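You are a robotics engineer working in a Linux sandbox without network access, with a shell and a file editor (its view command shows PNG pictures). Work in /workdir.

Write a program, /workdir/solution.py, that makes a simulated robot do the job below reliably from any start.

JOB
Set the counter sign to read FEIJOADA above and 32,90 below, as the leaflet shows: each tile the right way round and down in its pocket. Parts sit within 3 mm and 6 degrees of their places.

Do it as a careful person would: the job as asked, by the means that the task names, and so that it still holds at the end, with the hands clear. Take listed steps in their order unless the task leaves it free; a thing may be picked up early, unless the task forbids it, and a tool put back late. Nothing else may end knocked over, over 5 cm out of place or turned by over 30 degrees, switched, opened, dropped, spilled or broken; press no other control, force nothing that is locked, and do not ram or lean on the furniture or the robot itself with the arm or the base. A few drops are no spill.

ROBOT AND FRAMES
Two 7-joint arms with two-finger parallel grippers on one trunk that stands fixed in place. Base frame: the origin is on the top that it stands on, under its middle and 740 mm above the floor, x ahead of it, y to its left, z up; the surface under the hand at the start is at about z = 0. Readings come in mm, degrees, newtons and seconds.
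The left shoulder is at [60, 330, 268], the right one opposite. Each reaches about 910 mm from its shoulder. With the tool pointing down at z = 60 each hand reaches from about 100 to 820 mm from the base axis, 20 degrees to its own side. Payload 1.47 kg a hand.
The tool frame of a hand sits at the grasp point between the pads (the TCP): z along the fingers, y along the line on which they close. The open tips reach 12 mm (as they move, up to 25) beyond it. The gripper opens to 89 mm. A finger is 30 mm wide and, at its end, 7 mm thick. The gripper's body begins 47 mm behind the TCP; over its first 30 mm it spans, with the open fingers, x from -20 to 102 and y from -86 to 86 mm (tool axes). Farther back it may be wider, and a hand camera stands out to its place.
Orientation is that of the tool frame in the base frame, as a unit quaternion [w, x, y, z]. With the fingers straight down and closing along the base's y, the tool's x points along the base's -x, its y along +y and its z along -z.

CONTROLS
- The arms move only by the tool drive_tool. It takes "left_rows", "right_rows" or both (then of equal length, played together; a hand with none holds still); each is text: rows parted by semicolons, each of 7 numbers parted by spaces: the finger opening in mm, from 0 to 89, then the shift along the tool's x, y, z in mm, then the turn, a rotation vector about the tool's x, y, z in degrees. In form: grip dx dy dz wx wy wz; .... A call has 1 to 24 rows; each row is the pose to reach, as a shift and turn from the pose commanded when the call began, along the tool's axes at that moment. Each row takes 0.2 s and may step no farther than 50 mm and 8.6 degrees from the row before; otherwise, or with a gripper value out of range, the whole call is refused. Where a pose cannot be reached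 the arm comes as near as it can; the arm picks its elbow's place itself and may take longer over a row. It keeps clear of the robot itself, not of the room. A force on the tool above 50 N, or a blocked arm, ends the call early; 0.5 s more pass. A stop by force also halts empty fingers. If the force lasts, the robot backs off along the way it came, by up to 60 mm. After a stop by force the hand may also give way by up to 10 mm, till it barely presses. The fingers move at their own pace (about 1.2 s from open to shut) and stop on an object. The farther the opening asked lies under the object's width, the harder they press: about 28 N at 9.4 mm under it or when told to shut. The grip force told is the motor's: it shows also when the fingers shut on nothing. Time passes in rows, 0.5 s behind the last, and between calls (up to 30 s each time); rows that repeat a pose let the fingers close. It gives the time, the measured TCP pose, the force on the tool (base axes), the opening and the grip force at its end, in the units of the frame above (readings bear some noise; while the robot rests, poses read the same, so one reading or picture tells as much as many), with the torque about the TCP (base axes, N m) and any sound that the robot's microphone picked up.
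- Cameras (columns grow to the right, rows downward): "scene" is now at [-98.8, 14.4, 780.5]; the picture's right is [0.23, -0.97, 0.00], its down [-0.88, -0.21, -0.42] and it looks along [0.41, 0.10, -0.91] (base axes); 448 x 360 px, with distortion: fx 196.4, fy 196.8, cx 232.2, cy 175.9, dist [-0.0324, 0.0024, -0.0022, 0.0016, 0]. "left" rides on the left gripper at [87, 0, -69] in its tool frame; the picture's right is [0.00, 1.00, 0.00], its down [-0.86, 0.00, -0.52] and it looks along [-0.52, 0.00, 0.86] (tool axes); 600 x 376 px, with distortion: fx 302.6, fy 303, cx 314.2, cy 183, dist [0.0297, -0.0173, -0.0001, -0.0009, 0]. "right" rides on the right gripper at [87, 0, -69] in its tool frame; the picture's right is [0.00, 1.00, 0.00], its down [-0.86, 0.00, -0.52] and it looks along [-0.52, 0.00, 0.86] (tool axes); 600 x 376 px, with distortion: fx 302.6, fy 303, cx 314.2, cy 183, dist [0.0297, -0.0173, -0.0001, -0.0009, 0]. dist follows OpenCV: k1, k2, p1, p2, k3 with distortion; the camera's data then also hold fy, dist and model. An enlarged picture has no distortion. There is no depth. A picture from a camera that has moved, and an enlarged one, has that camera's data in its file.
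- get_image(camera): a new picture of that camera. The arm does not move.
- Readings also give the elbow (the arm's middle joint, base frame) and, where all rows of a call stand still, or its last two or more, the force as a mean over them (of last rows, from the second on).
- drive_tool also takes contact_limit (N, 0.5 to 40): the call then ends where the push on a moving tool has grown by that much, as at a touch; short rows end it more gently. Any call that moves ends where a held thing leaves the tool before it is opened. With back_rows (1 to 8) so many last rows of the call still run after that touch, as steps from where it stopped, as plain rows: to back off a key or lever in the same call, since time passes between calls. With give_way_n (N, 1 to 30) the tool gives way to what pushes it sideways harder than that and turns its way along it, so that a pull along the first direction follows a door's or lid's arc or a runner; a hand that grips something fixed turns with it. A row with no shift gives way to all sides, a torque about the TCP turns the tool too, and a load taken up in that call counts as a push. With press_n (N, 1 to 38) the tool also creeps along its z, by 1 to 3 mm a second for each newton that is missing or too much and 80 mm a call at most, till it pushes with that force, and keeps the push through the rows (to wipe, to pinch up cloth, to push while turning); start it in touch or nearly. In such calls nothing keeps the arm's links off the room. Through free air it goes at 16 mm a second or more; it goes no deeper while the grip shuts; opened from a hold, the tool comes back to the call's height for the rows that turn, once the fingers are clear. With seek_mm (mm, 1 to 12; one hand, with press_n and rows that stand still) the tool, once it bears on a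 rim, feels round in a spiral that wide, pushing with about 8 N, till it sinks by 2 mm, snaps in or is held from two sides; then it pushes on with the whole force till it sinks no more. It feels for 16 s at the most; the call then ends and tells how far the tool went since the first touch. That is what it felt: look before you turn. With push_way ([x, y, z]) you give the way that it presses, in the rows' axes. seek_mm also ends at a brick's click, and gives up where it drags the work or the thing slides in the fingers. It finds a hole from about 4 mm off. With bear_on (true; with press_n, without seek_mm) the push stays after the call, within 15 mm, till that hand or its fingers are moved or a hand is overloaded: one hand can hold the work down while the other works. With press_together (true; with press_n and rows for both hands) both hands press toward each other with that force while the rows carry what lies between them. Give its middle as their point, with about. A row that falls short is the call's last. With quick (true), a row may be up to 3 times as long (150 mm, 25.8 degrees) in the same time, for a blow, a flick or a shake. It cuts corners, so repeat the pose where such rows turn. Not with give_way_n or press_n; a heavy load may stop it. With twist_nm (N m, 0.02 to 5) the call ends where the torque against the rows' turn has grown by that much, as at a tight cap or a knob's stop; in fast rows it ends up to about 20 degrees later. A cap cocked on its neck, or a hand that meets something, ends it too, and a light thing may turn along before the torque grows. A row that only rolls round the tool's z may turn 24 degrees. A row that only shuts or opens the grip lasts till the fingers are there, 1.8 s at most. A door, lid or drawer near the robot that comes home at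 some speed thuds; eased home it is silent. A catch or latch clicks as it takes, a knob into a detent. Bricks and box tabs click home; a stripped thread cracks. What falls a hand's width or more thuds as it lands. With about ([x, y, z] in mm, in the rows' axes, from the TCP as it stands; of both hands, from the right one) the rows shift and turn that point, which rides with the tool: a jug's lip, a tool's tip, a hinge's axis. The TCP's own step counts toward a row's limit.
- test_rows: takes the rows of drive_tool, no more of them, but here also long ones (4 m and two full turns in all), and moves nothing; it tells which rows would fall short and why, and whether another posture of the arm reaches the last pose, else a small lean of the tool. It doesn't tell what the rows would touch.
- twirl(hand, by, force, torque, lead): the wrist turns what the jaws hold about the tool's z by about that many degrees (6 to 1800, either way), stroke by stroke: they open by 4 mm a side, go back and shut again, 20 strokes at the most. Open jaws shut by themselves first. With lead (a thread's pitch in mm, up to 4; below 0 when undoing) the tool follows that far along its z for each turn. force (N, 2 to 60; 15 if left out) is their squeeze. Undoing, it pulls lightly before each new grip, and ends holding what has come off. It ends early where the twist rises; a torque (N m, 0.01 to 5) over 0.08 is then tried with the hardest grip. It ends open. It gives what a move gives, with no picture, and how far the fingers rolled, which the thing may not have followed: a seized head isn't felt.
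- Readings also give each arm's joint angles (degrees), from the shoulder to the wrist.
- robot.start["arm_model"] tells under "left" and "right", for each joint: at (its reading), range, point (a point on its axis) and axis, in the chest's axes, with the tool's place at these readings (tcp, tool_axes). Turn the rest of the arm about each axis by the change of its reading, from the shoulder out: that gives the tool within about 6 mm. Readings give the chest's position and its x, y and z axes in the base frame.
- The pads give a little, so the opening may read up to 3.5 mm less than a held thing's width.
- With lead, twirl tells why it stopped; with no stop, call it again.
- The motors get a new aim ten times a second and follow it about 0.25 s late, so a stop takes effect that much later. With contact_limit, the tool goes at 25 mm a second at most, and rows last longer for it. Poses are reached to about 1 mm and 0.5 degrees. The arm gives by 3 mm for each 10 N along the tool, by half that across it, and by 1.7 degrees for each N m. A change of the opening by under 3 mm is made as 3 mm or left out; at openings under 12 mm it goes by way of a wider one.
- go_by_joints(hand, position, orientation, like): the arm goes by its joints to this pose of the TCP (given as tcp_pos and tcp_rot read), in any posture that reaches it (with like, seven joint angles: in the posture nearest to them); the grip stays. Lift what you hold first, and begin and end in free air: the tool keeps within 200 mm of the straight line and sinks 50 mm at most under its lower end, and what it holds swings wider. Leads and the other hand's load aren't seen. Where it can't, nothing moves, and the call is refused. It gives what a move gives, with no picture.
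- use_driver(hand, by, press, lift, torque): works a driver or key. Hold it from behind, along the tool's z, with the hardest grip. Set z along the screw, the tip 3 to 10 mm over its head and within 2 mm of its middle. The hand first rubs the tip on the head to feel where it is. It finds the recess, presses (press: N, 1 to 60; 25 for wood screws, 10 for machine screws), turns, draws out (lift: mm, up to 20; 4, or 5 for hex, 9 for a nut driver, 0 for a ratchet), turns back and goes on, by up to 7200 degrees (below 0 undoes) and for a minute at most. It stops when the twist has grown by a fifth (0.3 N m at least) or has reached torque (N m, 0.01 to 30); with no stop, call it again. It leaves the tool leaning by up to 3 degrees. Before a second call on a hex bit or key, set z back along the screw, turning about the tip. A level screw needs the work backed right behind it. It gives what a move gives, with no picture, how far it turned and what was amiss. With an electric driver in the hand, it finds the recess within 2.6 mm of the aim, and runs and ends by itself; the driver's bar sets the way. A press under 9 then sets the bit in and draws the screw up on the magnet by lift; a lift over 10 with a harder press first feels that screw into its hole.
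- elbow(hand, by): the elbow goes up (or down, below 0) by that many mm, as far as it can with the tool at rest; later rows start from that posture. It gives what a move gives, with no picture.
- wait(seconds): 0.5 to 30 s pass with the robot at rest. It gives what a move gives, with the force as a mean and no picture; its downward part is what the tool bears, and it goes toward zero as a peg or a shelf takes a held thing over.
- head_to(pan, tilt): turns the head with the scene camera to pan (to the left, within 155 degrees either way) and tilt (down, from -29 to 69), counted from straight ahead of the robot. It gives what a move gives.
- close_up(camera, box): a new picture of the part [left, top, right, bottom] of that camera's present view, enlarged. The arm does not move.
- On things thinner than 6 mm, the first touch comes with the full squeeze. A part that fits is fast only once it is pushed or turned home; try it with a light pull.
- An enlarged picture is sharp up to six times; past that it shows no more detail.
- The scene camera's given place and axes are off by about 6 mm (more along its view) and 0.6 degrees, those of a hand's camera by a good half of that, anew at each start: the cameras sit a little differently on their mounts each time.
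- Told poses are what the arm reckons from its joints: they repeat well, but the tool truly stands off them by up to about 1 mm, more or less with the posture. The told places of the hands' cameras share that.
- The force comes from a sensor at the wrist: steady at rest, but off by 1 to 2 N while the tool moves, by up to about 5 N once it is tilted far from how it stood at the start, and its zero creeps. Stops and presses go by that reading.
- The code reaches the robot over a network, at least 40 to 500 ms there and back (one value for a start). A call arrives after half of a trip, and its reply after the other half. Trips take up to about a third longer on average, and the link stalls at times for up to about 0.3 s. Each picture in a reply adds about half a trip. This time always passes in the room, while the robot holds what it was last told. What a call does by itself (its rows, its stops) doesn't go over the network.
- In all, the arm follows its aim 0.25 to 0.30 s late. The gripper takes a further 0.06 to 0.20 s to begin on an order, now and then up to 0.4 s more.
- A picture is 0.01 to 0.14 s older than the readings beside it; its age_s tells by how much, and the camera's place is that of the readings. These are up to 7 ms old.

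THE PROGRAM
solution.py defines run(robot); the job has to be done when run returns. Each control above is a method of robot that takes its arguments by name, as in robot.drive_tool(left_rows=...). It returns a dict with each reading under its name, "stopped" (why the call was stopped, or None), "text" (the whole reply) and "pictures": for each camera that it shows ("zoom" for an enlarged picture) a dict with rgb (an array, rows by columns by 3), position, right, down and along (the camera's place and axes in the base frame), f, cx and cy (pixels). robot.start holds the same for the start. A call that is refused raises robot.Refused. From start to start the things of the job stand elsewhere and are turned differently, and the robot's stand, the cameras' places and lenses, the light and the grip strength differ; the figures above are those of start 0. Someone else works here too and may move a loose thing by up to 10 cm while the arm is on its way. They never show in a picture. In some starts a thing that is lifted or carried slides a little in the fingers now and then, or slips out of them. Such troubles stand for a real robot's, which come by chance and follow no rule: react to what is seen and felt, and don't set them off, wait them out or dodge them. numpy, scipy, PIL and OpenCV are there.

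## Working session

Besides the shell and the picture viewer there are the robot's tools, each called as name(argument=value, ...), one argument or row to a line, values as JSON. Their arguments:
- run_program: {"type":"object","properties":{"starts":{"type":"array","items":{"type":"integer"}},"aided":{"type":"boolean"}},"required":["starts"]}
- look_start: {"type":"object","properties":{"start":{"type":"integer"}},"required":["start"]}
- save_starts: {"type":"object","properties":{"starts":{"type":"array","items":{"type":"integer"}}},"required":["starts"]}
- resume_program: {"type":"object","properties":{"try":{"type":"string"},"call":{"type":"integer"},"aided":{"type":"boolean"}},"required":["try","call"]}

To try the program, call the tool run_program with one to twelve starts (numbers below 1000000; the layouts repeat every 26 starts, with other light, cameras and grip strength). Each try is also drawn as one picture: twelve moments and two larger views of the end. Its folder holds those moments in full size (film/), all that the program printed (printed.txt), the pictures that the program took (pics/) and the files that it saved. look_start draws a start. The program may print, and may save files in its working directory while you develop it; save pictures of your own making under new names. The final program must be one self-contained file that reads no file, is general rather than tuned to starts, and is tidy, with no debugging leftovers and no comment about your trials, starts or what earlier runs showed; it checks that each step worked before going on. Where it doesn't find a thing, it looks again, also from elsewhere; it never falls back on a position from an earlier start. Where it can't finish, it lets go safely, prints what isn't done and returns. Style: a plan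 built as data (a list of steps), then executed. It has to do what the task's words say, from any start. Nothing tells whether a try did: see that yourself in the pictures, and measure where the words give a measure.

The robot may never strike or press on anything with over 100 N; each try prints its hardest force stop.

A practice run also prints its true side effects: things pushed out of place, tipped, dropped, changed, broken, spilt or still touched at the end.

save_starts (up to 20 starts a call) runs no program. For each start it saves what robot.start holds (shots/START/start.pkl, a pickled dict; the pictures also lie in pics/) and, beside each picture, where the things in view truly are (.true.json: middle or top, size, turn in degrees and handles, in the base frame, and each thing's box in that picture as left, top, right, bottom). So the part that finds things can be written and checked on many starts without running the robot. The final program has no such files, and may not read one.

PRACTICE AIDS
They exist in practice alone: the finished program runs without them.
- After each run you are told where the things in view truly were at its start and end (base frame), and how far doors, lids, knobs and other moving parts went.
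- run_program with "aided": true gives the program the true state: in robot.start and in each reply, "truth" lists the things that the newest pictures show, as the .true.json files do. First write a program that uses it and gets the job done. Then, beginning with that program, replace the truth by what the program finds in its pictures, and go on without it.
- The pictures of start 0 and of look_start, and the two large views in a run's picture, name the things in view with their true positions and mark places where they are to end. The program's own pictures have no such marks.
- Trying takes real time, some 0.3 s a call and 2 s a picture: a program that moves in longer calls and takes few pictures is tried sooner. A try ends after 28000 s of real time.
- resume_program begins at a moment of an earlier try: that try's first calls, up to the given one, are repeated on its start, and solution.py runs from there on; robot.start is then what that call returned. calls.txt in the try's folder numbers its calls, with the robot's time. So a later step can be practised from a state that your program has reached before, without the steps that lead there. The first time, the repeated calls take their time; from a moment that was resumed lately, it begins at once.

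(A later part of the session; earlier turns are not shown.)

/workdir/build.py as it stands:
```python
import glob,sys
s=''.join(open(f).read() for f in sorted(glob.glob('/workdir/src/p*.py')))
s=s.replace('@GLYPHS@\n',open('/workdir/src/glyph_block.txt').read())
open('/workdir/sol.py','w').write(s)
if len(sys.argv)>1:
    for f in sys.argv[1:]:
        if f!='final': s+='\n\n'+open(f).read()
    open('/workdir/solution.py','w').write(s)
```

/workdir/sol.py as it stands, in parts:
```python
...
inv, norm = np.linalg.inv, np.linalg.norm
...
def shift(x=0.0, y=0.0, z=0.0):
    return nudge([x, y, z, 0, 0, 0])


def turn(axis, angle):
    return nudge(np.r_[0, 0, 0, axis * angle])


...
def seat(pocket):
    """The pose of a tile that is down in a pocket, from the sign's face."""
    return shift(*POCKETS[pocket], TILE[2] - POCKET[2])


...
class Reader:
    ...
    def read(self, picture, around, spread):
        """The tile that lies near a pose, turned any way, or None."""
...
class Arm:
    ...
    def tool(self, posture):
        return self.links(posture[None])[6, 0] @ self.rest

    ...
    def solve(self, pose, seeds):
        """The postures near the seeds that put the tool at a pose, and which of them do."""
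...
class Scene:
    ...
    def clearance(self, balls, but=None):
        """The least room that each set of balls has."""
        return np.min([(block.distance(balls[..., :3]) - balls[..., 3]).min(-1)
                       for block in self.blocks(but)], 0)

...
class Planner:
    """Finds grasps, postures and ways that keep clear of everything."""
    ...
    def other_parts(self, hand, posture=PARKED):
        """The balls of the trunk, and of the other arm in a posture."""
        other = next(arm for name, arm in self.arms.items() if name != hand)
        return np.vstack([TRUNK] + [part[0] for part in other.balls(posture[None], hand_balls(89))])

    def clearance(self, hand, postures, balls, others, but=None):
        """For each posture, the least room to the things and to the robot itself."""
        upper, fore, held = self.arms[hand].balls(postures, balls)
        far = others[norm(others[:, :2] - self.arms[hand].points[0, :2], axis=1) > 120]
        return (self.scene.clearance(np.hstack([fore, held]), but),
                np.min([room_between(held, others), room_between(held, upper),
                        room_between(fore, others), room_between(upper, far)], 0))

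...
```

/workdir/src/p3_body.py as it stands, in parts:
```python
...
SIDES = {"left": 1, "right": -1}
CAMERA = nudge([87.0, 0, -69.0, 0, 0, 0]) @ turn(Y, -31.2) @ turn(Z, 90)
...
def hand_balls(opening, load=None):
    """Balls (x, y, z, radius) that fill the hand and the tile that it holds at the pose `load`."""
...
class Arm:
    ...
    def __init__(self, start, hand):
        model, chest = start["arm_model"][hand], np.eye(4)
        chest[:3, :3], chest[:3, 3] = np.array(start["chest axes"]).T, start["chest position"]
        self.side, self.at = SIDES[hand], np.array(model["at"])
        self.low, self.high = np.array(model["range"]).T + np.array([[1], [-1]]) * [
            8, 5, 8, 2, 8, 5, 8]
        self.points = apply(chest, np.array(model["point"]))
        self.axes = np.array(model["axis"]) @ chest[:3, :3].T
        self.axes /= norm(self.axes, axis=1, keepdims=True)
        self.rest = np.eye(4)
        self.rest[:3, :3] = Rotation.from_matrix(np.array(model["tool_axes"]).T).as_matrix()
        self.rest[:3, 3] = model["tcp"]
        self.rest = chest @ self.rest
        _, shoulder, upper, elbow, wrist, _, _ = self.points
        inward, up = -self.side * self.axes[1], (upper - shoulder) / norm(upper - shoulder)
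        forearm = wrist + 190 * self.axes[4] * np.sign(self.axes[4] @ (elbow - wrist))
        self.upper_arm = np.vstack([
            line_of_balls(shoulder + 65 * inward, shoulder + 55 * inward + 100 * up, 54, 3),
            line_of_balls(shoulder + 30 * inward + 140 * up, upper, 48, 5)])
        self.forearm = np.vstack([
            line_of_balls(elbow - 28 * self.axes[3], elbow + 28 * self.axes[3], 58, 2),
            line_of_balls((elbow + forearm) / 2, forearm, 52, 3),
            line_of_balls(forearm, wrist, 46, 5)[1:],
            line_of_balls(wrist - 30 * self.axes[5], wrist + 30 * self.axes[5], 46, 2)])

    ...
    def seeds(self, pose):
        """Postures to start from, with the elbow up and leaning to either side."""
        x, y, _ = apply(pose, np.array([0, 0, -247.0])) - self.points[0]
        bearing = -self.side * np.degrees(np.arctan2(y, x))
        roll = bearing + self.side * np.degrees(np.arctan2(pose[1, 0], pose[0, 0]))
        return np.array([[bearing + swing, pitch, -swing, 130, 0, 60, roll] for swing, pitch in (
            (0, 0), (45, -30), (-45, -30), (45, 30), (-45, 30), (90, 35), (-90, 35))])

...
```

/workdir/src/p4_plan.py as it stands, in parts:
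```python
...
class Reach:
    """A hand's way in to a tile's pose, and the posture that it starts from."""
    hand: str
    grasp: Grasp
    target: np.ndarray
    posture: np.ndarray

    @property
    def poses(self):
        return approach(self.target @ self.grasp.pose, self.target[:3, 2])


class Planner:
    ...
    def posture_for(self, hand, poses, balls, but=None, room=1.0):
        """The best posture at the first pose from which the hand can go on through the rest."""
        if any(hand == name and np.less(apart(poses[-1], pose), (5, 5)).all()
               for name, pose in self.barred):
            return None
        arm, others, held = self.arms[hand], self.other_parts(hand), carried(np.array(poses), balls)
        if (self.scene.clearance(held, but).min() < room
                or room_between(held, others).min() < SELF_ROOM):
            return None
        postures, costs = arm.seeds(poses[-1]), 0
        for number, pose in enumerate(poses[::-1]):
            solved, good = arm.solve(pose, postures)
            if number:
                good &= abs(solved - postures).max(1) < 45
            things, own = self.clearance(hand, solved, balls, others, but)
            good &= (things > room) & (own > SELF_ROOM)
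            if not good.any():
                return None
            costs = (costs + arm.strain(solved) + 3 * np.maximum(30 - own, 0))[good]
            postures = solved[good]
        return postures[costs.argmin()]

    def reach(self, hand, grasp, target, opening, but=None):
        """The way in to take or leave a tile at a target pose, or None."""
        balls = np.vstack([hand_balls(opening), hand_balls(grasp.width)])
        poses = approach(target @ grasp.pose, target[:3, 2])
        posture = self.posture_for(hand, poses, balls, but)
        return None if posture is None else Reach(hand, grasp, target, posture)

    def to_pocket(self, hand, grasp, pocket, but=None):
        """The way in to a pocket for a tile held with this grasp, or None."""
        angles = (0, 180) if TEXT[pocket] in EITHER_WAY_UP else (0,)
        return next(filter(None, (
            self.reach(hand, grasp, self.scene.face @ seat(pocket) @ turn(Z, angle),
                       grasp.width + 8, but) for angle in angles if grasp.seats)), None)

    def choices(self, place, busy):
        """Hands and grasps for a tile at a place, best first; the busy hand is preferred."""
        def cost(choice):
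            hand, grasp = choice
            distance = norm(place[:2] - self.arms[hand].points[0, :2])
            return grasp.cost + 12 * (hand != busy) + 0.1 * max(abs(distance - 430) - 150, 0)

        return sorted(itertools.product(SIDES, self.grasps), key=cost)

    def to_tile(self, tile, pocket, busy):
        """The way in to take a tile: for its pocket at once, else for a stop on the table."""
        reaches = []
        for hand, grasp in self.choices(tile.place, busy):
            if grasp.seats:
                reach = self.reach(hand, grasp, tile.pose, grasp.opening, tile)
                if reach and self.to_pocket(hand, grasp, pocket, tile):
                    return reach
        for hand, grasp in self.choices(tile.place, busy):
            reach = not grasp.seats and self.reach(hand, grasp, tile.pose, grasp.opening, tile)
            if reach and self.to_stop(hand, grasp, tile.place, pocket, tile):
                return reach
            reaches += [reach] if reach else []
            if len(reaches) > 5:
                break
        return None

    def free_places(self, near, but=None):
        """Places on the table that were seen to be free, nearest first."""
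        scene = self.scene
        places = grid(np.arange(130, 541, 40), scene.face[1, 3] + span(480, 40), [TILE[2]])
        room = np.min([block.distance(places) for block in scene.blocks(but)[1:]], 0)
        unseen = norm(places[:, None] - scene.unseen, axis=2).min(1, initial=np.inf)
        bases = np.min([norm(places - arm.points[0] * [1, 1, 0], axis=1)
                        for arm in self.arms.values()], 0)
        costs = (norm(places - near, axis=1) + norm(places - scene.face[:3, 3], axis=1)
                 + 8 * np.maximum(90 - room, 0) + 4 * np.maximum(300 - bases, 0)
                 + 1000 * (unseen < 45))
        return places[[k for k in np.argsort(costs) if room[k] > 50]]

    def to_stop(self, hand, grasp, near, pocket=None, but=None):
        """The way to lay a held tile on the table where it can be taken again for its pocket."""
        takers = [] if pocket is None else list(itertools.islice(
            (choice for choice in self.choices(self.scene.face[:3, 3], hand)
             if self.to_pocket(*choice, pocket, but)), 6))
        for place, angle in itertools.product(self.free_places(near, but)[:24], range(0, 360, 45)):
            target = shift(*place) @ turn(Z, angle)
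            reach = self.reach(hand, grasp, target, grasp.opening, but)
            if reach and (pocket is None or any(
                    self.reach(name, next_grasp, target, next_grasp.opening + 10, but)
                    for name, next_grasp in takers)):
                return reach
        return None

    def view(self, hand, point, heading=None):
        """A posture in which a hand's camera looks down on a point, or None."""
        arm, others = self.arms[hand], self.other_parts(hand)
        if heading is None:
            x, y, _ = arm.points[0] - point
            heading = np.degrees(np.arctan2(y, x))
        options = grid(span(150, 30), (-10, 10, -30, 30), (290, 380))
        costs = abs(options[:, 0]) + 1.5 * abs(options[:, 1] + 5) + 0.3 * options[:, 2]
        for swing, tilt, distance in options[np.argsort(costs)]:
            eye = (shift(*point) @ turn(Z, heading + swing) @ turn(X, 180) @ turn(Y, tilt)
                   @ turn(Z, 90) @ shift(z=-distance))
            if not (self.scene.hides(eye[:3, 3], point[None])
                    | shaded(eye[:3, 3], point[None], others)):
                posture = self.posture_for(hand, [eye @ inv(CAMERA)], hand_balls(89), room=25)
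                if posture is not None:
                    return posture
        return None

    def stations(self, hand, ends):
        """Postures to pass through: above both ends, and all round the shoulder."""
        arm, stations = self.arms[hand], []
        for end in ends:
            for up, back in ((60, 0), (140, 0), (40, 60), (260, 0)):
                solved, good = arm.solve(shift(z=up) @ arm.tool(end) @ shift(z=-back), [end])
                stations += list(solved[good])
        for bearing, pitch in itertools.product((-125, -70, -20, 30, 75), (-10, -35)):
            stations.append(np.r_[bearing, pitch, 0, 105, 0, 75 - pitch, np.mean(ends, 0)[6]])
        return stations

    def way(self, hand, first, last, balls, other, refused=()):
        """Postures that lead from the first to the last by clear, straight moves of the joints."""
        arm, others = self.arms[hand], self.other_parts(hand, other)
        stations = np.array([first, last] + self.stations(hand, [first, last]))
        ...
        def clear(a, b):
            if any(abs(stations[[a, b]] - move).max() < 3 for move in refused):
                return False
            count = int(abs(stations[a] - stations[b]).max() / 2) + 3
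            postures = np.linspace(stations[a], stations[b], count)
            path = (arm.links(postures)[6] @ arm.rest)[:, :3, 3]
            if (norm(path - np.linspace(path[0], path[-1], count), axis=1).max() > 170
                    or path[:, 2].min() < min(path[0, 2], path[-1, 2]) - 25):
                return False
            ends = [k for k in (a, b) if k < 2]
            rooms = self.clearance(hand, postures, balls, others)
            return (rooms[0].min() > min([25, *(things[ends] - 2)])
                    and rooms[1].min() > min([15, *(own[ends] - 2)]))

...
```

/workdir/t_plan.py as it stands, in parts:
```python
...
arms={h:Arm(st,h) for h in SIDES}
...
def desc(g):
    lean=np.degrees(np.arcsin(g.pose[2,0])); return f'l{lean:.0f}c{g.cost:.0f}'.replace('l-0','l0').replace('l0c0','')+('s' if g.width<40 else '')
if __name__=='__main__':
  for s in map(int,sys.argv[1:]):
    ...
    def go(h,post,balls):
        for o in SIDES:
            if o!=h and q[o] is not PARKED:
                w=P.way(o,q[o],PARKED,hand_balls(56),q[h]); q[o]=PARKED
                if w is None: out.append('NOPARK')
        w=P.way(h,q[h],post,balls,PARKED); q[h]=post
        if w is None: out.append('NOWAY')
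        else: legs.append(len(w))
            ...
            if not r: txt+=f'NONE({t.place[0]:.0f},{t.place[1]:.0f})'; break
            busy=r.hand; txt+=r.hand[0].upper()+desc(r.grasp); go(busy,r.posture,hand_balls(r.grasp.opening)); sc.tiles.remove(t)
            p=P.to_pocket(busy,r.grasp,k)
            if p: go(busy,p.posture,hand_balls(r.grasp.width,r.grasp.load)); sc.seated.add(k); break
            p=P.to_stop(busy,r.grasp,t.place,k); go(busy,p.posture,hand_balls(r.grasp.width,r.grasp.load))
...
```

```bash
cd /workdir; cat > t_way.py <<'EOF'
from t_plan import *
np.set_printoptions(precision=0,suppress=True,linewidth=160)
old=Planner.way
def way(self,hand,first,last,balls,other,refused=()):
    w=old(self,hand,first,last,balls,other)
    if w is None:
        arm=self.arms[hand]; others=self.other_parts(hand,other)
        for end in (first,last):
            t,o=self.clearance(hand,end[None],balls,others); print(hand,end,arm.tool(end)[:3,3],t,o)
            for up, back in ((60, 0), (140, 0), (40, 60), (260, 0)):
                s,g=arm.solve(shift(z=up) @ arm.tool(end) @ shift(z=-back), [end])
                t,o=self.clearance(hand,np.linspace(end,s[0],8),balls,others); print('   ',g,s[0],t,o)
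    return w
Planner.way=way
src=open('t_plan.py').read(); exec(src[src.index("if __name__"):])
EOF
python3 t_way.py 0 2 2>&1 | head -70
```

```text
right [ -11.  -31.  -44.  169.    2.   74. -147.] [ 177. -354.   98.] [59.] [34.]
    [ True] [ -14.  -43.  -38.  164.    3.   88. -140.] [ 59.  67.  76.  84.  93. 102. 110. 119.] [34. 35. 36. 36. 36. 36. 35. 34.]
    [ True] [ -14.  -50.  -33.  155.    7.  103. -133.] [ 59.  77.  97. 117. 137. 158. 178. 198.] [34. 40. 43. 45. 45. 43. 39. 34.]
    [ True] [ -12.  -36.  -41.  155.    2.   92. -143.] [ 59.  70.  81.  92. 104. 116. 129. 141.] [34. 38. 43. 46. 49. 51. 54. 56.]
    [ True] [ -12.  -50.  -27.  137.   15.  119. -124.] [ 59.  91. 126. 163. 202. 236. 264. 296.] [34. 48. 59. 65. 66. 62. 58. 56.]
right [-73.  26. 120. 176.  -5. -23. -50.] [253.   2. 143.] [53.] [54.]
    [ True] [-97.  38. 148. 174.   0.  -4. -48.] [ 53.  60.  68.  75.  83.  91.  99. 108.] [54. 55. 56. 57. 58. 59. 61. 62.]
    [ True] [-108.   49.  162.  167.    5.   16.  -46.] [ 53.  66.  80.  97. 118. 139. 160. 181.] [ 54.  60.  67.  73.  80.  87.  94. 100.]
    [False] [-111.   57.  156.  179.    2.   12.  -51.] [ 53.  64.  76.  90. 103. 116. 127. 136.] [54. 51. 49. 47. 45. 42. 40. 38.]
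    [ True] [-109.   52.  167.  149.    4.   37.  -40.] [ 53.  70.  97. 131. 170. 213. 249. 279.] [ 54.  73.  93. 111. 128. 145. 161. 174.]
right [-73.  26. 120. 176.  -5. -23. -50.] [253.   2. 143.] [57.] [54.]
    [ True] [-97.  38. 148. 174.   0.  -4. -48.] [ 57.  64.  71.  79.  88.  96. 105. 113.] [54. 55. 56. 57. 58. 59. 61. 62.]
    [ True] [-108.   49.  162.  167.    5.   16.  -46.] [ 57.  70.  87. 107. 128. 149. 169. 189.] [ 54.  60.  67.  73.  80.  87.  94. 100.]
    [False] [-111.   57.  156.  179.    2.   12.  -51.] [ 57.  67.  79.  93. 108. 122. 137. 149.] [54. 51. 49. 47. 45. 42. 40. 38.]
    [ True] [-109.   52.  167.  149.    4.   37.  -40.] [ 57.  78. 108. 143. 182. 221. 248. 279.] [ 54.  73.  93. 111. 128. 145. 161. 174.]
right [ -9. -16.   0. 155.   0.  40. -47.] [ 384. -382.  107.] [66.] [151.]
    [ True] [ -9. -23.   0. 150.   0.  53. -47.] [66. 74. 82. 91. 99. 98. 98. 98.] [151. 154. 157. 160. 163. 166. 169. 171.]
    [ True] [ -9. -29.   0. 141.   0.  68. -47.] [ 66.  84.  99.  99.  99. 101. 106. 112.] [151. 160. 169. 174. 177. 180. 180. 178.]
    [ True] [ -9. -27.   0. 146.   0.  61. -47.] [ 66.  79.  93.  99.  99.  99.  99. 101.] [151. 157. 163. 168. 172. 175. 177. 179.]
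    [ True] [ -9. -28.   0. 121.   0.  88. -47.] [ 66.  98. 101. 105. 117. 136. 160. 173.] [151. 171. 180. 183. 182. 181. 180. 179.]
left [ -78.  -24.  -48.  163.   -2.   77. -156.] [ 39. 447.  98.] [59.] [33.]
    [ True] [ -81.  -36.  -42.  159.   -3.   91. -149.] [ 59.  67.  76.  84.  93. 101. 110. 119.] [33. 34. 34. 35. 35. 35. 34. 33.]
    [ True] [ -81.  -44.  -37.  150.    1.  106. -142.] [ 59.  77.  97. 117. 137. 158. 178. 199.] [33. 38. 41. 43. 43. 42. 39. 33.]
    [ True] [ -78.  -29.  -45.  149.   -1.   94. -153.] [ 59.  70.  81.  92. 104. 116. 129. 141.] [33. 39. 46. 51. 57. 61. 66. 69.]
    [ True] [ -81.  -44.  -30.  132.    9.  123. -136.] [ 59.  91. 126. 163. 202. 241. 281. 312.] [33. 47. 58. 64. 65. 60. 56. 54.]
left [-74.  26. 120. 176.  -5. -23. -50.] [253.  -2. 143.] [40.] [54.]
    [ True] [-97.  38. 148. 174.   0.  -4. -48.] [40. 48. 56. 64. 73. 81. 90. 98.] [54. 55. 57. 58. 59. 60. 61. 62.]
    [ True] [-108.   49.  162.  167.    5.   16.  -46.] [ 40.  55.  72.  92. 113. 135. 156. 176.] [ 54.  61.  67.  74.  81.  87.  94. 100.]
    [False] [-111.   57.  156.  179.    2.   12.  -51.] [ 40.  51.  64.  78.  91. 104. 115. 124.] [54. 52. 50. 48. 45. 43. 41. 39.]
    [ True] [-109.   52.  167.  149.    4.   37.  -40.] [ 40.  64.  95. 130. 170. 211. 247. 278.] [ 54.  74.  93. 111. 128. 145. 161. 174.]
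left [-74.  26. 120. 176.  -5. -23. -50.] [253.  -2. 143.] [54.] [54.]
    [ True] [-97.  38. 148. 174.   0.  -4. -48.] [ 54.  62.  70.  78.  87.  95. 103. 111.] [54. 55. 57. 58. 59. 60. 61. 62.]
    [ True] [-108.   49.  162.  167.    5.   16.  -46.] [ 54.  69.  87. 107. 128. 148. 169. 189.] [ 54.  61.  67.  74.  81.  87.  94. 100.]
    [False] [-111.   57.  156.  179.    2.   12.  -51.] [ 54.  64.  76.  90. 104. 117. 129. 137.] [54. 52. 50. 48. 45. 43. 41. 39.]
    [ True] [-109.   52.  167.  149.    4.   37.  -40.] [ 54.  78. 108. 143. 182. 218. 246. 278.] [ 54.  74.  93. 111. 128. 145. 161. 174.]
left [-20. -33.  38. 164.  10.  72. 152.] [212. 317. 101.] [41.] [41.]
    [ True] [-19. -42.  34. 159.   8.  86. 149.] [41. 48. 56. 64. 69. 74. 81. 90.] [41. 41. 40. 39. 38. 37. 37. 37.]
    [ True] [-19. -46.  29. 148.   4. 100. 145.] [ 41.  57.  70.  85. 105. 125. 146. 167.] [41. 42. 42. 43. 47. 52. 59. 48.]
    [ True] [-21. -38.  35. 150.   7.  90. 150.] [ 41.  51.  59.  65.  76.  88.  99. 112.] [41. 42. 42. 43. 45. 48. 52. 57.]
    [ True] [-21. -44.  24. 128.  -1. 118. 142.] [ 41.  64.  92. 126. 162. 201. 241. 281.] [41. 45. 54. 69. 72. 64. 64. 72.]
0 F:Rl0c82 E:R I:L J:L O:L NOWAY A:Rl45c79 NOWAY D:R NOWAY A:Ll45c79 NOWAY 3:Ll30c45>(410,460)L 2:Ll15c47 9:Ll-15c77 0:L 4.2s legs 1.4 3
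left [ 63. -22.   3. 158. -20.  40. -10.] [232.  44. 133.] [67.] [85.]
    [ True] [ 65. -30.   2. 153. -16.  52. -14.] [ 67.  74.  82.  90.  98. 107. 115. 124.] [ 85.  91.  96. 102. 108. 110. 111. 112.]
    [ True] [ 65. -34.   2. 142. -14.  66. -18.] [ 67.  83. 102. 121. 140. 160. 180. 201.] [ 85.  98. 110. 112. 112. 114. 114. 117.]
    [ True] [ 66. -34.   4. 149. -14.  60. -14.] [ 67.  79.  93. 106. 121. 135. 150. 165.] [ 85.  93. 101. 106. 105. 104. 103. 104.]
    [ True] [ 66. -32.   2. 122. -13.  85. -22.] [ 67.  97. 130. 166. 203. 241. 279. 317.] [ 85. 110. 112. 115. 118. 120. 123. 127.]
left [-167.   45.  112.  154.  -50.   59. -139.] [247. 582. 107.] [66.] [96.]
    [ True] [-167.   54.  121.  149.  -46.   73. -138.] [ 66.  74.  82.  90.  99. 107. 116. 125.] [96. 94. 92. 90. 87. 85. 83. 81.]
    [ True] [-167.   55.  131.  140.  -38.   85. -140.] [ 66.  83. 102. 122. 142. 163. 184. 205.] [96. 94. 92. 91. 90. 90. 91. 92.]
    [ True] [-167.   55.  127.  145.  -42.   79. -139.] [ 66.  79.  92. 106. 121. 135. 150. 165.] [96. 94. 91. 89. 87. 85. 83. 82.]
    [ True] [-166.   49.  140.  121.  -29.   99. -144.] [ 66.  97. 131. 168. 207. 246. 286. 325.] [ 96.  99. 104. 111. 121. 133. 147. 159.]
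left [-167.   45.  112.  154.  -50.   59. -139.] [247. 582. 107.] [64.] [96.]
    [ True] [-167.   54.  121.  149.  -46.   73. -138.] [ 64.  71.  79.  86.  94. 102. 110. 119.] [96. 94. 92. 90. 87. 85. 83. 81.]
    [ True] [-167.   55.  131.  140.  -38.   85. -140.] [ 64.  82. 100. 119. 138. 157. 177. 196.] [96. 94. 92. 91. 90. 90. 91. 92.]
    [ True] [-167.   55.  127.  145.  -42.   79. -139.] [ 64.  76.  89. 102. 116. 129. 143. 157.] [96. 94. 91. 89. 87. 85. 83. 82.]
    [ True] [-166.   49.  140.  121.  -29.   99. -144.] [ 64. 101. 137. 173. 209. 244. 279. 315.] [ 96.  99. 104. 111. 121. 133. 147. 159.]
left [ 67. -14.   2. 151. -21.  40.  -6.] [232.   4. 133.] [55.] [84.]
    [ True] [ 68. -21.   1. 146. -17.  51. -10.] [ 55.  63.  71.  79.  87.  96. 104. 112.] [84. 89. 95. 97. 97. 97. 98. 99.]
    [ True] [ 68. -26.   2. 136. -15.  65. -14.] [ 55.  73.  92. 110. 129. 148. 168. 189.] [ 84.  97.  98. 100. 100. 102. 102. 104.]
    [ True] [ 69. -25.   3. 143. -15.  59. -11.] [ 55.  69.  82.  96. 110. 124. 138. 153.] [84. 91. 94. 92. 92. 90. 89. 89.]
    [ True] [ 69. -25.   2. 116. -13.  84. -19.] [ 55.  87. 119. 155. 191. 228. 267. 305.] [ 84.  98. 102. 105. 109. 111. 113. 115.]
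2 F:R E:L I:L J:L O:L A:Ll30c45 D:L A:Ll30c45 3:Ll30c45s>(130,20)L 2:L 9:L NOWAY NOWAY 0:L 3.3s legs 1.4 3
```

```bash
cd /workdir; python3 - <<'EOF'
s=open('src/p3_body.py').read()
s=s.replace('''        self.low, self.high = np.array(model["range"]).T + np.array([[1], [-1]]) * [
            8, 5, 8, 2, 8, 5, 8]
''','''        unused = np.array([20, 5, 105, 2, 60, 5, 8])
        self.low, self.high = np.array(model["range"]).T + [unused, -unused]
''')
s=s.replace("(0, 0), (45, -30), (-45, -30), (45, 30), (-45, 30), (90, 35), (-90, 35))])","(0, 0), (25, -30), (-25, -30), (55, -30), (-55, -30), (45, 30), (-45, 30))])")
open('src/p3_body.py','w').write(s)
s=open('src/p4_plan.py').read()
s=s.replace('''    posture: np.ndarray

    @property
    def poses''','''    posture: np.ndarray
    strain: float

    @property
    def poses''')
s=s.replace('''        """The best posture at the first pose from which the hand can go on through the rest."""
''','''        """The best posture at the first pose from which the hand can go on through the rest,
        and its strain; or None."""
''')
s=s.replace("        return postures[costs.argmin()]\n","        return postures[costs.argmin()], costs.min() / len(poses)\n")
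s=s.replace('''        posture = self.posture_for(hand, poses, balls, but)
        return None if posture is None else Reach(hand, grasp, target, posture)
''','''        found = self.posture_for(hand, poses, balls, but)
        return found and Reach(hand, grasp, target, *found)
''')
s=s.replace('''        return next(filter(None, (
            self.reach(hand, grasp, self.scene.face @ seat(pocket) @ turn(Z, angle),
                       grasp.width + 8, but) for angle in angles if grasp.seats)), None)
''','''        reaches = (self.reach(hand, grasp, self.scene.face @ seat(pocket) @ turn(Z, angle),
                              grasp.width + 8, but) for angle in angles if grasp.seats)
        return min(filter(None, reaches), key=lambda reach: reach.strain, default=None)
''')
a=s.index("    def choices(self"); b=s.index("    def free_places")
s=s[:a]+'''    def to_tile(self, tile, pocket, busy):
        """The way in to take a tile: for its pocket at once, else for a stop on the table."""
        best, best_cost = None, np.inf
        for stop, grasp, hand in itertools.product((False, True), self.grasps, SIDES):
            cost = grasp.cost + 10 * (hand != busy) + 200 * stop
            if grasp.seats == stop or cost >= best_cost:
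                continue
            take = self.reach(hand, grasp, tile.pose, grasp.opening, tile)
            if take and cost + 0.3 * take.strain < best_cost:
                leave = (self.to_stop(hand, grasp, tile.place, pocket, tile) if stop
                         else self.to_pocket(hand, grasp, pocket, tile))
                if leave and cost + 0.3 * (take.strain + leave.strain) < best_cost:
                    best, best_cost = take, cost + 0.3 * (take.strain + leave.strain)
        return best

'''+s[b:]
s=s.replace('''            (choice for choice in self.choices(self.scene.face[:3, 3], hand)
             if self.to_pocket(*choice, pocket, but)), 6))''','''            ((name, other) for other, name in itertools.product(self.grasps, SIDES)
             if self.to_pocket(name, other, pocket, but)), 6))''')
s=s.replace('''                posture = self.posture_for(hand, [eye @ inv(CAMERA)], hand_balls(89), room=25)
                if posture is not None:
                    return posture
''','''                found = self.posture_for(hand, [eye @ inv(CAMERA)], hand_balls(89), room=25)
                if found and found[1] < 80:
                    return found[0]
''')
open('src/p4_plan.py','w').write(s)
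s=open('t_plan.py').read()
s=s.replace("txt+=r.hand[0].upper()+desc(r.grasp);","txt+=r.hand[0].upper()+desc(r.grasp)+(f'!{r.strain:.0f}' if r.strain>90 else '');")
s=s.replace("if p: go(","if p: txt+=(f'/!{p.strain:.0f}' if p.strain>90 else ''); go(")
open('t_plan.py','w').write(s)
EOF
python3 build.py; python3 t_plan.py $(seq 0 25)
```

```text
0 F:Rl0c82 E:Rl15c19 I:L J:R O:L A:Rl45c79!107/!104 D:R A:Ll45c79!118/!105 3:Ll30c45s>(410,460)L 2:Rl15c47 9:Ll-15c77!99 0:L 6.1s legs 1.7 3
1 F:L E:R I:L/!98 J:L O:L A:L D:L A:L 3:Ll45c109!119 2:R 9:Rl30c45 0:L 3.2s legs 1.4 3
2 F:R E:L I:L J:L O:L A:Ll-15c49 D:L A:Ll-15c49!100 NOWAY 3:Ll-28c125!118/!137 NOWAY 2:L 9:L 0:L 3.1s legs 1.4 3
3 F:R E:Rl15c19 I:L J:Ll30c45/!96 O:L A:L D:R A:Ll15c19 3:Ll15c19 2:L 9:L 0:L 3.4s legs 1.3 2
4 F:Rl-15c49 E:R I:L J:R O:R A:R D:R A:Rl-15c49 3:R 2:R 9:R 0:L 2.8s legs 1.5 3
5 F:Ll15c19 NOWAY NOWAY E:Ls>(170,20)Rl30c45 I:Ll30c45 J:Ll30c45 O:R A:Ll15c19 D:R A:L 3:Ll45c79!96/!170 2:Rl45c79 9:Rl30c45 0:Ll15c19/!115 10.2s legs 1.7 3
6 F:Rl15c19 E:L I:L J:Rl15c19 O:R A:Rl-15c49!98 D:Rl15c19 A:Rl-28c97s>(330,-440)R 3:R 2:R 9:Ll15c19 0:L 5.1s legs 1.5 3
7 F:L E:R I:L/!98 J:L O:L A:L D:L A:L 3:Ll30c45 2:R/!96 9:R 0:L 3.4s legs 1.4 3
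8 F:R E:L I:L J:Ls>(450,360)L O:L A:Ll30c45 D:L NOWAY NOWAY A:Rl45c161!118 3:R 2:R 9:L 0:L 4.8s legs 1.6 3
9 F:R E:Rl45c79!101 I:L J:L O:R A:L!117 D:R/!96 A:Rl60c120/!121 3:Ll30c45/!90 2:R 9:Rl15c19s>(330,-460)R/!102 0:L 7.5s legs 1.6 2
10 F:R E:Rl30c45!133 I:L J:L O:Ll15c19 A:L D:L A:L!96 3:Rl30c45 2:R 9:L 0:L 3.0s legs 1.6 3
11 F:R E:Rl15c19 I:L J:L O:L A:Ll-15c49 D:L A:Ll30c45 3:Rl15c19s>(330,390)Ll15c19 2:L 9:L 0:L 5.2s legs 1.4 3
12 F:Ll0c30 E:L I:L J:L O:L A:R D:R A:R 3:Rl-15c77s!123>(130,10)Rl15c19 2:R 9:L 0:L 3.5s legs 1.5 3
13 F:Rl15c19 E:R I:L J:L O:L A:Rl-15c49 D:R A:L 3:R 2:R 9:Ll-15c49 0:L 3.0s legs 1.6 3
14 F:L E:Ll30c73!140 I:L/!98 J:L O:L A:L D:L A:L 3:Ll30c45 2:R 9:R 0:L 3.3s legs 1.5 3
15 F:R E:L I:L J:L O:L A:L D:L A:Ll-28c97 3:R 2:Rs>(370,-230)R 9:Ll-15c49 0:L 3.4s legs 1.7 3
16 F:L E:L I:L J:L O:Ll15c49 A:R D:R A:R 3:R 2:L 9:Ll15c19 0:L 2.2s legs 1.4 3
17 F:R E:R I:L J:L O:Ll-15c131 A:L D:R A:Ll-15c49 3:Ll30c45s!91>(450,510)Ll15c19 2:L 9:L 0:L 4.7s legs 1.4 3
18 F:Rl15c19 E:Ll15c19 I:L/!99 J:L O:L A:Ll15c19 D:L A:Ll30c45 3:Ll30c45s>(410,510)Ll15c19 2:R 9:L 0:L 5.1s legs 1.4 3
19 F:R E:R I:L J:L O:L A:L!123 D:L A:Ll15c19 3:Ll30c45>(130,70)R 2:R 9:R 0:L 4.4s legs 1.4 3
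20 F:Ll-15c49s>(490,-60)Ll15c19 E:Rl45c79!97 I:Ll30c45 J:Ll30c73/!96 O:R A:Ll15c19 D:R A:R 3:Ll-28c97>(130,620)Ll45c79/!102 2:Rl45c79 9:Rl-15c49s!94>(130,20)Rl30c45 0:Ll15c19/!115 14.1s legs 1.5 3
21 F:L E:Rl15c19 I:L/!98 J:L O:L A:L D:L A:Ll15c19 3:Ll30c45 2:R 9:Rl15c47!100 0:L 4.0s legs 1.3 3
22 F:L E:R I:L/!98 J:L O:L A:L D:L A:Ll15c19 3:Ll30c45 2:R 9:R 0:L 3.4s legs 1.3 3
23 F:L E:Ll-15c49 I:Ll-15c49 J:L O:L A:Ll15c19 D:R A:Rl-28c97 3:Rl-15c49s>(130,20)R 2:R 9:R 0:L 4.0s legs 1.4 3
24 F:R E:R I:L J:L O:L A:Ll15c19!126 D:L A:Rl45c107!108 3:Rl45c79!105>(130,20)Rl15c19/!96 2:L 9:L 0:L 5.4s legs 1.4 3
25 F:Rl15c19 E:Rl15c19 I:Ll15c19 J:Ls>(330,640)Ll15c19 O:R A:L D:L A:L 3:Ll45c79!164/!114 2:R 9:L 0:L 7.2s legs 1.5 3
```

```bash
cd /workdir; python3 t_way.py 2 5 8 2>&1 | awk 'NR<=10 || (NR>21 && NR<=31) || (NR>42 && NR<=52)'
```

```text
left [-86. -55.  41. 171.  38.  89.   2.] [180. 380. 106.] [67.] [21.]
    [ True] [-87. -60.  33. 165.  31. 102.   3.] [ 67.  68.  70.  73.  79.  87.  96. 104.] [21. 18. 15. 13. 11. 10.  9.  8.]
    [ True] [-89. -61.  25. 153.  24. 114.   5.] [ 67.  71.  82. 101. 120. 140. 160. 181.] [21. 18. 16. 18. 22. 21.  9. -4.]
    [ True] [-92. -55.  31. 157.  27. 103.   2.] [ 67.  72.  79.  87.  97. 108. 122. 136.] [21. 20. 19. 20. 23. 26. 31. 36.]
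    [ True] [-92. -54.  19. 131.  19. 129.   7.] [ 67.  77. 110. 145. 182. 220. 259. 297.] [21. 22. 32. 32. 19.  9.  7. 20.]
left [106. -71. -42. 175. 115. -52.  20.] [232. 172. 132.] [59.] [51.]
    [False] [128. -87. -37. 168. 115. -79.  28.] [ 59.  65.  73.  80.  88.  95. 102. 109.] [51. 55. 59. 63. 67. 70. 71. 72.]
    [False] [142. -85. -27. 156. 115. -90.  32.] [ 59.  74.  95. 118. 139. 160. 180. 198.] [ 51.  63.  76.  86.  93. 102. 110. 113.]
    [False] [137. -95. -25. 167. 115. -90.  33.] [ 59.  72.  88. 104. 121. 136. 150. 161.] [51. 56. 61. 66. 68. 70. 72. 74.]
    [False] [144. -69. -20. 130. 115. -90.  22.] [ 59.  88. 127. 172. 217. 262. 258. 239.] [ 51.  81. 109. 133. 151. 164. 169. 162.]
left [ -49.  -48.   -3.  169.   21.   63. -154.] [251. 453. 153.] [64.] [66.]
    [ True] [ -50.  -52.   -3.  161.   19.   74. -150.] [ 64.  72.  80.  88.  96. 104. 113. 121.] [66. 67. 67. 68. 69. 67. 65. 63.]
    [ True] [ -50.  -52.   -3.  148.   18.   87. -146.] [ 64.  82. 100. 120. 139. 159. 179. 199.] [66. 70. 74. 72. 69. 67. 65. 63.]
    [ True] [ -52.  -51.   -6.  155.   16.   81. -151.] [ 64.  77.  90. 104. 118. 132. 147. 161.] [66. 68. 69. 71. 69. 66. 64. 61.]
    [ True] [ -50.  -46.   -4.  126.   19.  102. -140.] [ 64.  97. 133. 169. 206. 243. 279. 315.] [66. 79. 80. 80. 81. 81. 82. 83.]
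left [ 105.  -39.   -0.  172.   -0.   47. -114.] [ -2. 104. 103.] [61.] [10.]
    [ True] [ 105.  -47.   -0.  166.   -0.   61. -114.] [ 61.  69.  77.  85.  94. 103. 111. 120.] [10.  7.  5.  5.  6.  6.  4.  5.]
    [ True] [ 105.  -51.   -0.  154.   -0.   76. -114.] [ 61.  79.  98. 118. 138. 158. 179. 200.] [10.  3.  2. -4. -1. -5.  1.  2.]
    [ True] [ 105.  -50.   -0.  160.   -0.   69. -114.] [ 61.  74.  87. 101. 116. 130. 145. 160.] [10.  5.  4.  3.  0.  2.  2.  3.]
    [ True] [ 105.  -47.   -0.  132.   -0.   94. -114.] [ 61.  94. 130. 168. 206. 244. 283. 320.] [ 10.  -4. -14. -19. -22. -21. -13.   2.]
right [-125.  -10.    0.  105.    0.   85.    0.] [-184. -678.  366.] [343.] [190.]
    [ True] [-125.   -7.   -0.   92.   -0.   95.   -0.] [343. 352. 360. 369. 377. 386. 394. 403.] [190. 190. 190. 190. 190. 190. 190. 190.]
    [ True] [-125.    0.   -0.   69.   -0.  110.   -0.] [343. 365. 386. 407. 427. 446. 465. 483.] [190. 190. 190. 190. 190. 190. 190. 190.]
    [ True] [-125.   -4.   -0.   82.   -0.  102.   -0.] [343. 358. 373. 387. 401. 416. 429. 443.] [190. 190. 190. 190. 190. 190. 190. 190.]
    [False] [-125.   29.    0.    5.   -0.  144.    0.] [343. 394. 440. 479. 485. 473. 458. 441.] [190. 190. 190. 190. 190. 190. 190. 190.]
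right [ 93. -28.  45. 166.   1.  77. 153.] [  31. -220.   98.] [60.] [25.]
    [ True] [ 96. -39.  40. 161.   1.  90. 146.] [ 60.  67.  75.  83.  91.  99. 107. 116.] [25. 25. 26. 27. 26. 26. 26. 24.]
    [ True] [ 96. -47.  34. 152.  -4. 105. 139.] [ 60.  77.  96. 115. 135. 154. 174. 194.] [25. 30. 33. 35. 35. 28. 20. 15.]
    [ True] [ 93. -32.  43. 152.   0.  94. 149.] [ 60.  73.  86.  99. 112. 125. 139. 152.] [25. 30. 36. 40. 41. 44. 47. 51.]
    [ True] [ 95. -46.  28. 134. -12. 122. 132.] [ 60.  93. 129. 165. 202. 240. 277. 313.] [25. 39. 50. 45. 44. 49. 51. 56.]
```

```bash
cd /workdir; python3 - <<'EOF'
s=open('src/p3_body.py').read()
s=s.replace('''        unused = np.array([20, 5, 105, 2, 60, 5, 8])
        self.low, self.high = np.array(model["range"]).T + [unused, -unused]
''','''        ends = np.array(model["range"]).T
        self.low = np.maximum(ends[0] + 2, [-155, -100, -70, 10, -105, -10, -167])
        self.high = np.minimum(ends[1] - 2, [155, 100, 70, 179, 105, 160, 167])
''')
open('src/p3_body.py','w').write(s)
s=open('src/p4_plan.py').read()
a=s.index("    def stations(self"); b=s.index("    def way(")
s=s[:a]+'''    def stations(self, hand, ends):
        """Postures to pass through: near both ends, and all round the shoulder."""
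        arm, stations = self.arms[hand], []
        for end, (x, y, up, back) in itertools.product(ends, (
                (0, 0, 60, 0), (0, 0, 140, 0), (0, 0, 260, 0), (0, 0, 30, 60), (0, 0, 90, 130),
                (110, 0, 70, 0), (-110, 0, 70, 0), (0, 110, 70, 0), (0, -110, 70, 0))):
            solved, good = arm.solve(shift(x, y, up) @ arm.tool(end) @ shift(z=-back), [end])
            stations += list(solved[good])
        for bearing, (pitch, bend), end in itertools.product(
                (-125, -70, -20, 30, 65), ((-10, 105), (-35, 135)), ends):
            stations.append([bearing, pitch, 0, bend, 0, 180 - bend - pitch, end[6]])
        return stations

'''+s[b:]
s=s.replace("rooms[1].min() > min([15, *(own[ends] - 2)]))","rooms[1].min() > min([12, *(own[ends] - 6)]))")
open('src/p4_plan.py','w').write(s)
EOF
python3 build.py; python3 t_plan.py $(seq 0 25) | sed 's/ [A-Z0-9]:[LR]\(l15c19\)\? / /g;s/ [A-Z0-9]:[LR]\(l15c19\)\? / /g'
```

```text
0 F:Rl0c82 O:L A:Ll-15c49s>(330,-260)L A:Ll45c79!122>(410,460)L 3:Ll30c45s>(410,460)L 2:Rl15c47 9:Ll-15c77!99 10.1s legs 1.6 3
1 I:L/!98 D:L 3:Ll45c109!119 9:Rl15c47 4.6s legs 1.3 3
2 J:L A:Ll-15c49 A:Ll-15c49!100 3:Ll30c45s!118>(130,20)R 4.6s legs 1.4 3
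3 J:Ll30c45/!96 A:Ll15c19 0:L 3.9s legs 1.3 2
4 F:Rl-15c49 O:R A:Rl-15c49 0:L 3.5s legs 1.5 3
5 NOWAY E:Ls>(170,20)Rl30c45 I:Ll30c45 J:Ll30c45 A:L 3:Ll45c79!96/!170 2:Ll45c79 9:Ll30c45 0:Ll15c19/!115 13.3s legs 1.7 3
6 J:Rl15c19 A:Rl-15c49!98 A:Rl-28c97s>(330,-440)R 0:L 6.2s legs 1.5 3
7 I:L/!98 D:L 3:Ll30c45 2:R/!96 4.5s legs 1.4 3
8 J:Ls>(450,360)L A:Ll30c45 NOWAY A:Rl45c161!118 0:L 7.3s legs 1.6 3
9 E:Rl45c79!101 A:L!117 D:R/!96 A:Rl60c120/!121 3:Ll30c45/!90 9:Rl15c19s>(330,-460)R/!102 12.9s legs 1.6 2
10 E:Rl30c45!133 A:L A:L!96 3:Ll30c45!90 4.5s legs 1.4 2
11 J:L A:Ll-15c49 A:Ll-28c97 3:Rl15c19s>(330,390)Ll15c19 8.6s legs 1.4 3
12 F:Ll0c30 O:L 3:Rl-15c77s!123>(130,10)Rl15c19 6.2s legs 1.5 3
13 J:L A:Rl-15c49 2:R 9:Ll-15c49 5.6s legs 1.6 3
14 E:Ll30c73!140 I:L/!98 D:L 3:Ll30c45 5.7s legs 1.5 3
15 J:L A:Ll-28c97 2:Rs>(370,-230)R 9:Ll-15c49 6.5s legs 1.6 3
16 J:L O:Ll15c49 3:R 4.2s legs 1.4 3
17 J:L O:Ll-15c131 A:Ll-15c49 3:Ll30c45s!91>(450,510)Ll15c19 7.7s legs 1.4 3
18 I:L/!99 D:L A:Ll-15c77!92 3:Ll30c45s>(410,510)Ll15c19 8.2s legs 1.4 3
19 J:L A:L!123 3:Ll30c45>(130,70)R 7.1s legs 1.4 2
20 F:Ll-15c49s>(490,-60)Ll15c19 E:Rl45c79!97 I:Ll30c45 J:Ll30c73/!96 A:R 3:Ll-28c97>(130,620)Ll45c79/!102 2:Ll45c79 9:Rl-15c49s!94>(130,20)Rl30c45 0:Ll15c19/!115 21.1s legs 1.4 3
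21 I:L/!98 D:L 3:Ll30c45 9:Rl15c47!100 6.3s legs 1.3 3
22 I:L/!98 D:L 3:Ll30c45 5.1s legs 1.3 3
23 E:Ll-15c49 I:Ll-15c49 D:R A:Rl-28c97 3:Rl-15c49s>(130,20)R 5.9s legs 1.4 3
24 J:L A:Ll15c19!126 A:Rl45c107!108 3:Rl45c79!105>(130,20)Rl15c19/!96 7.8s legs 1.4 3
25 J:Ls>(330,640)Ll15c19 A:L 3:Ll45c79!164/!114 10.2s legs 1.5 3
```

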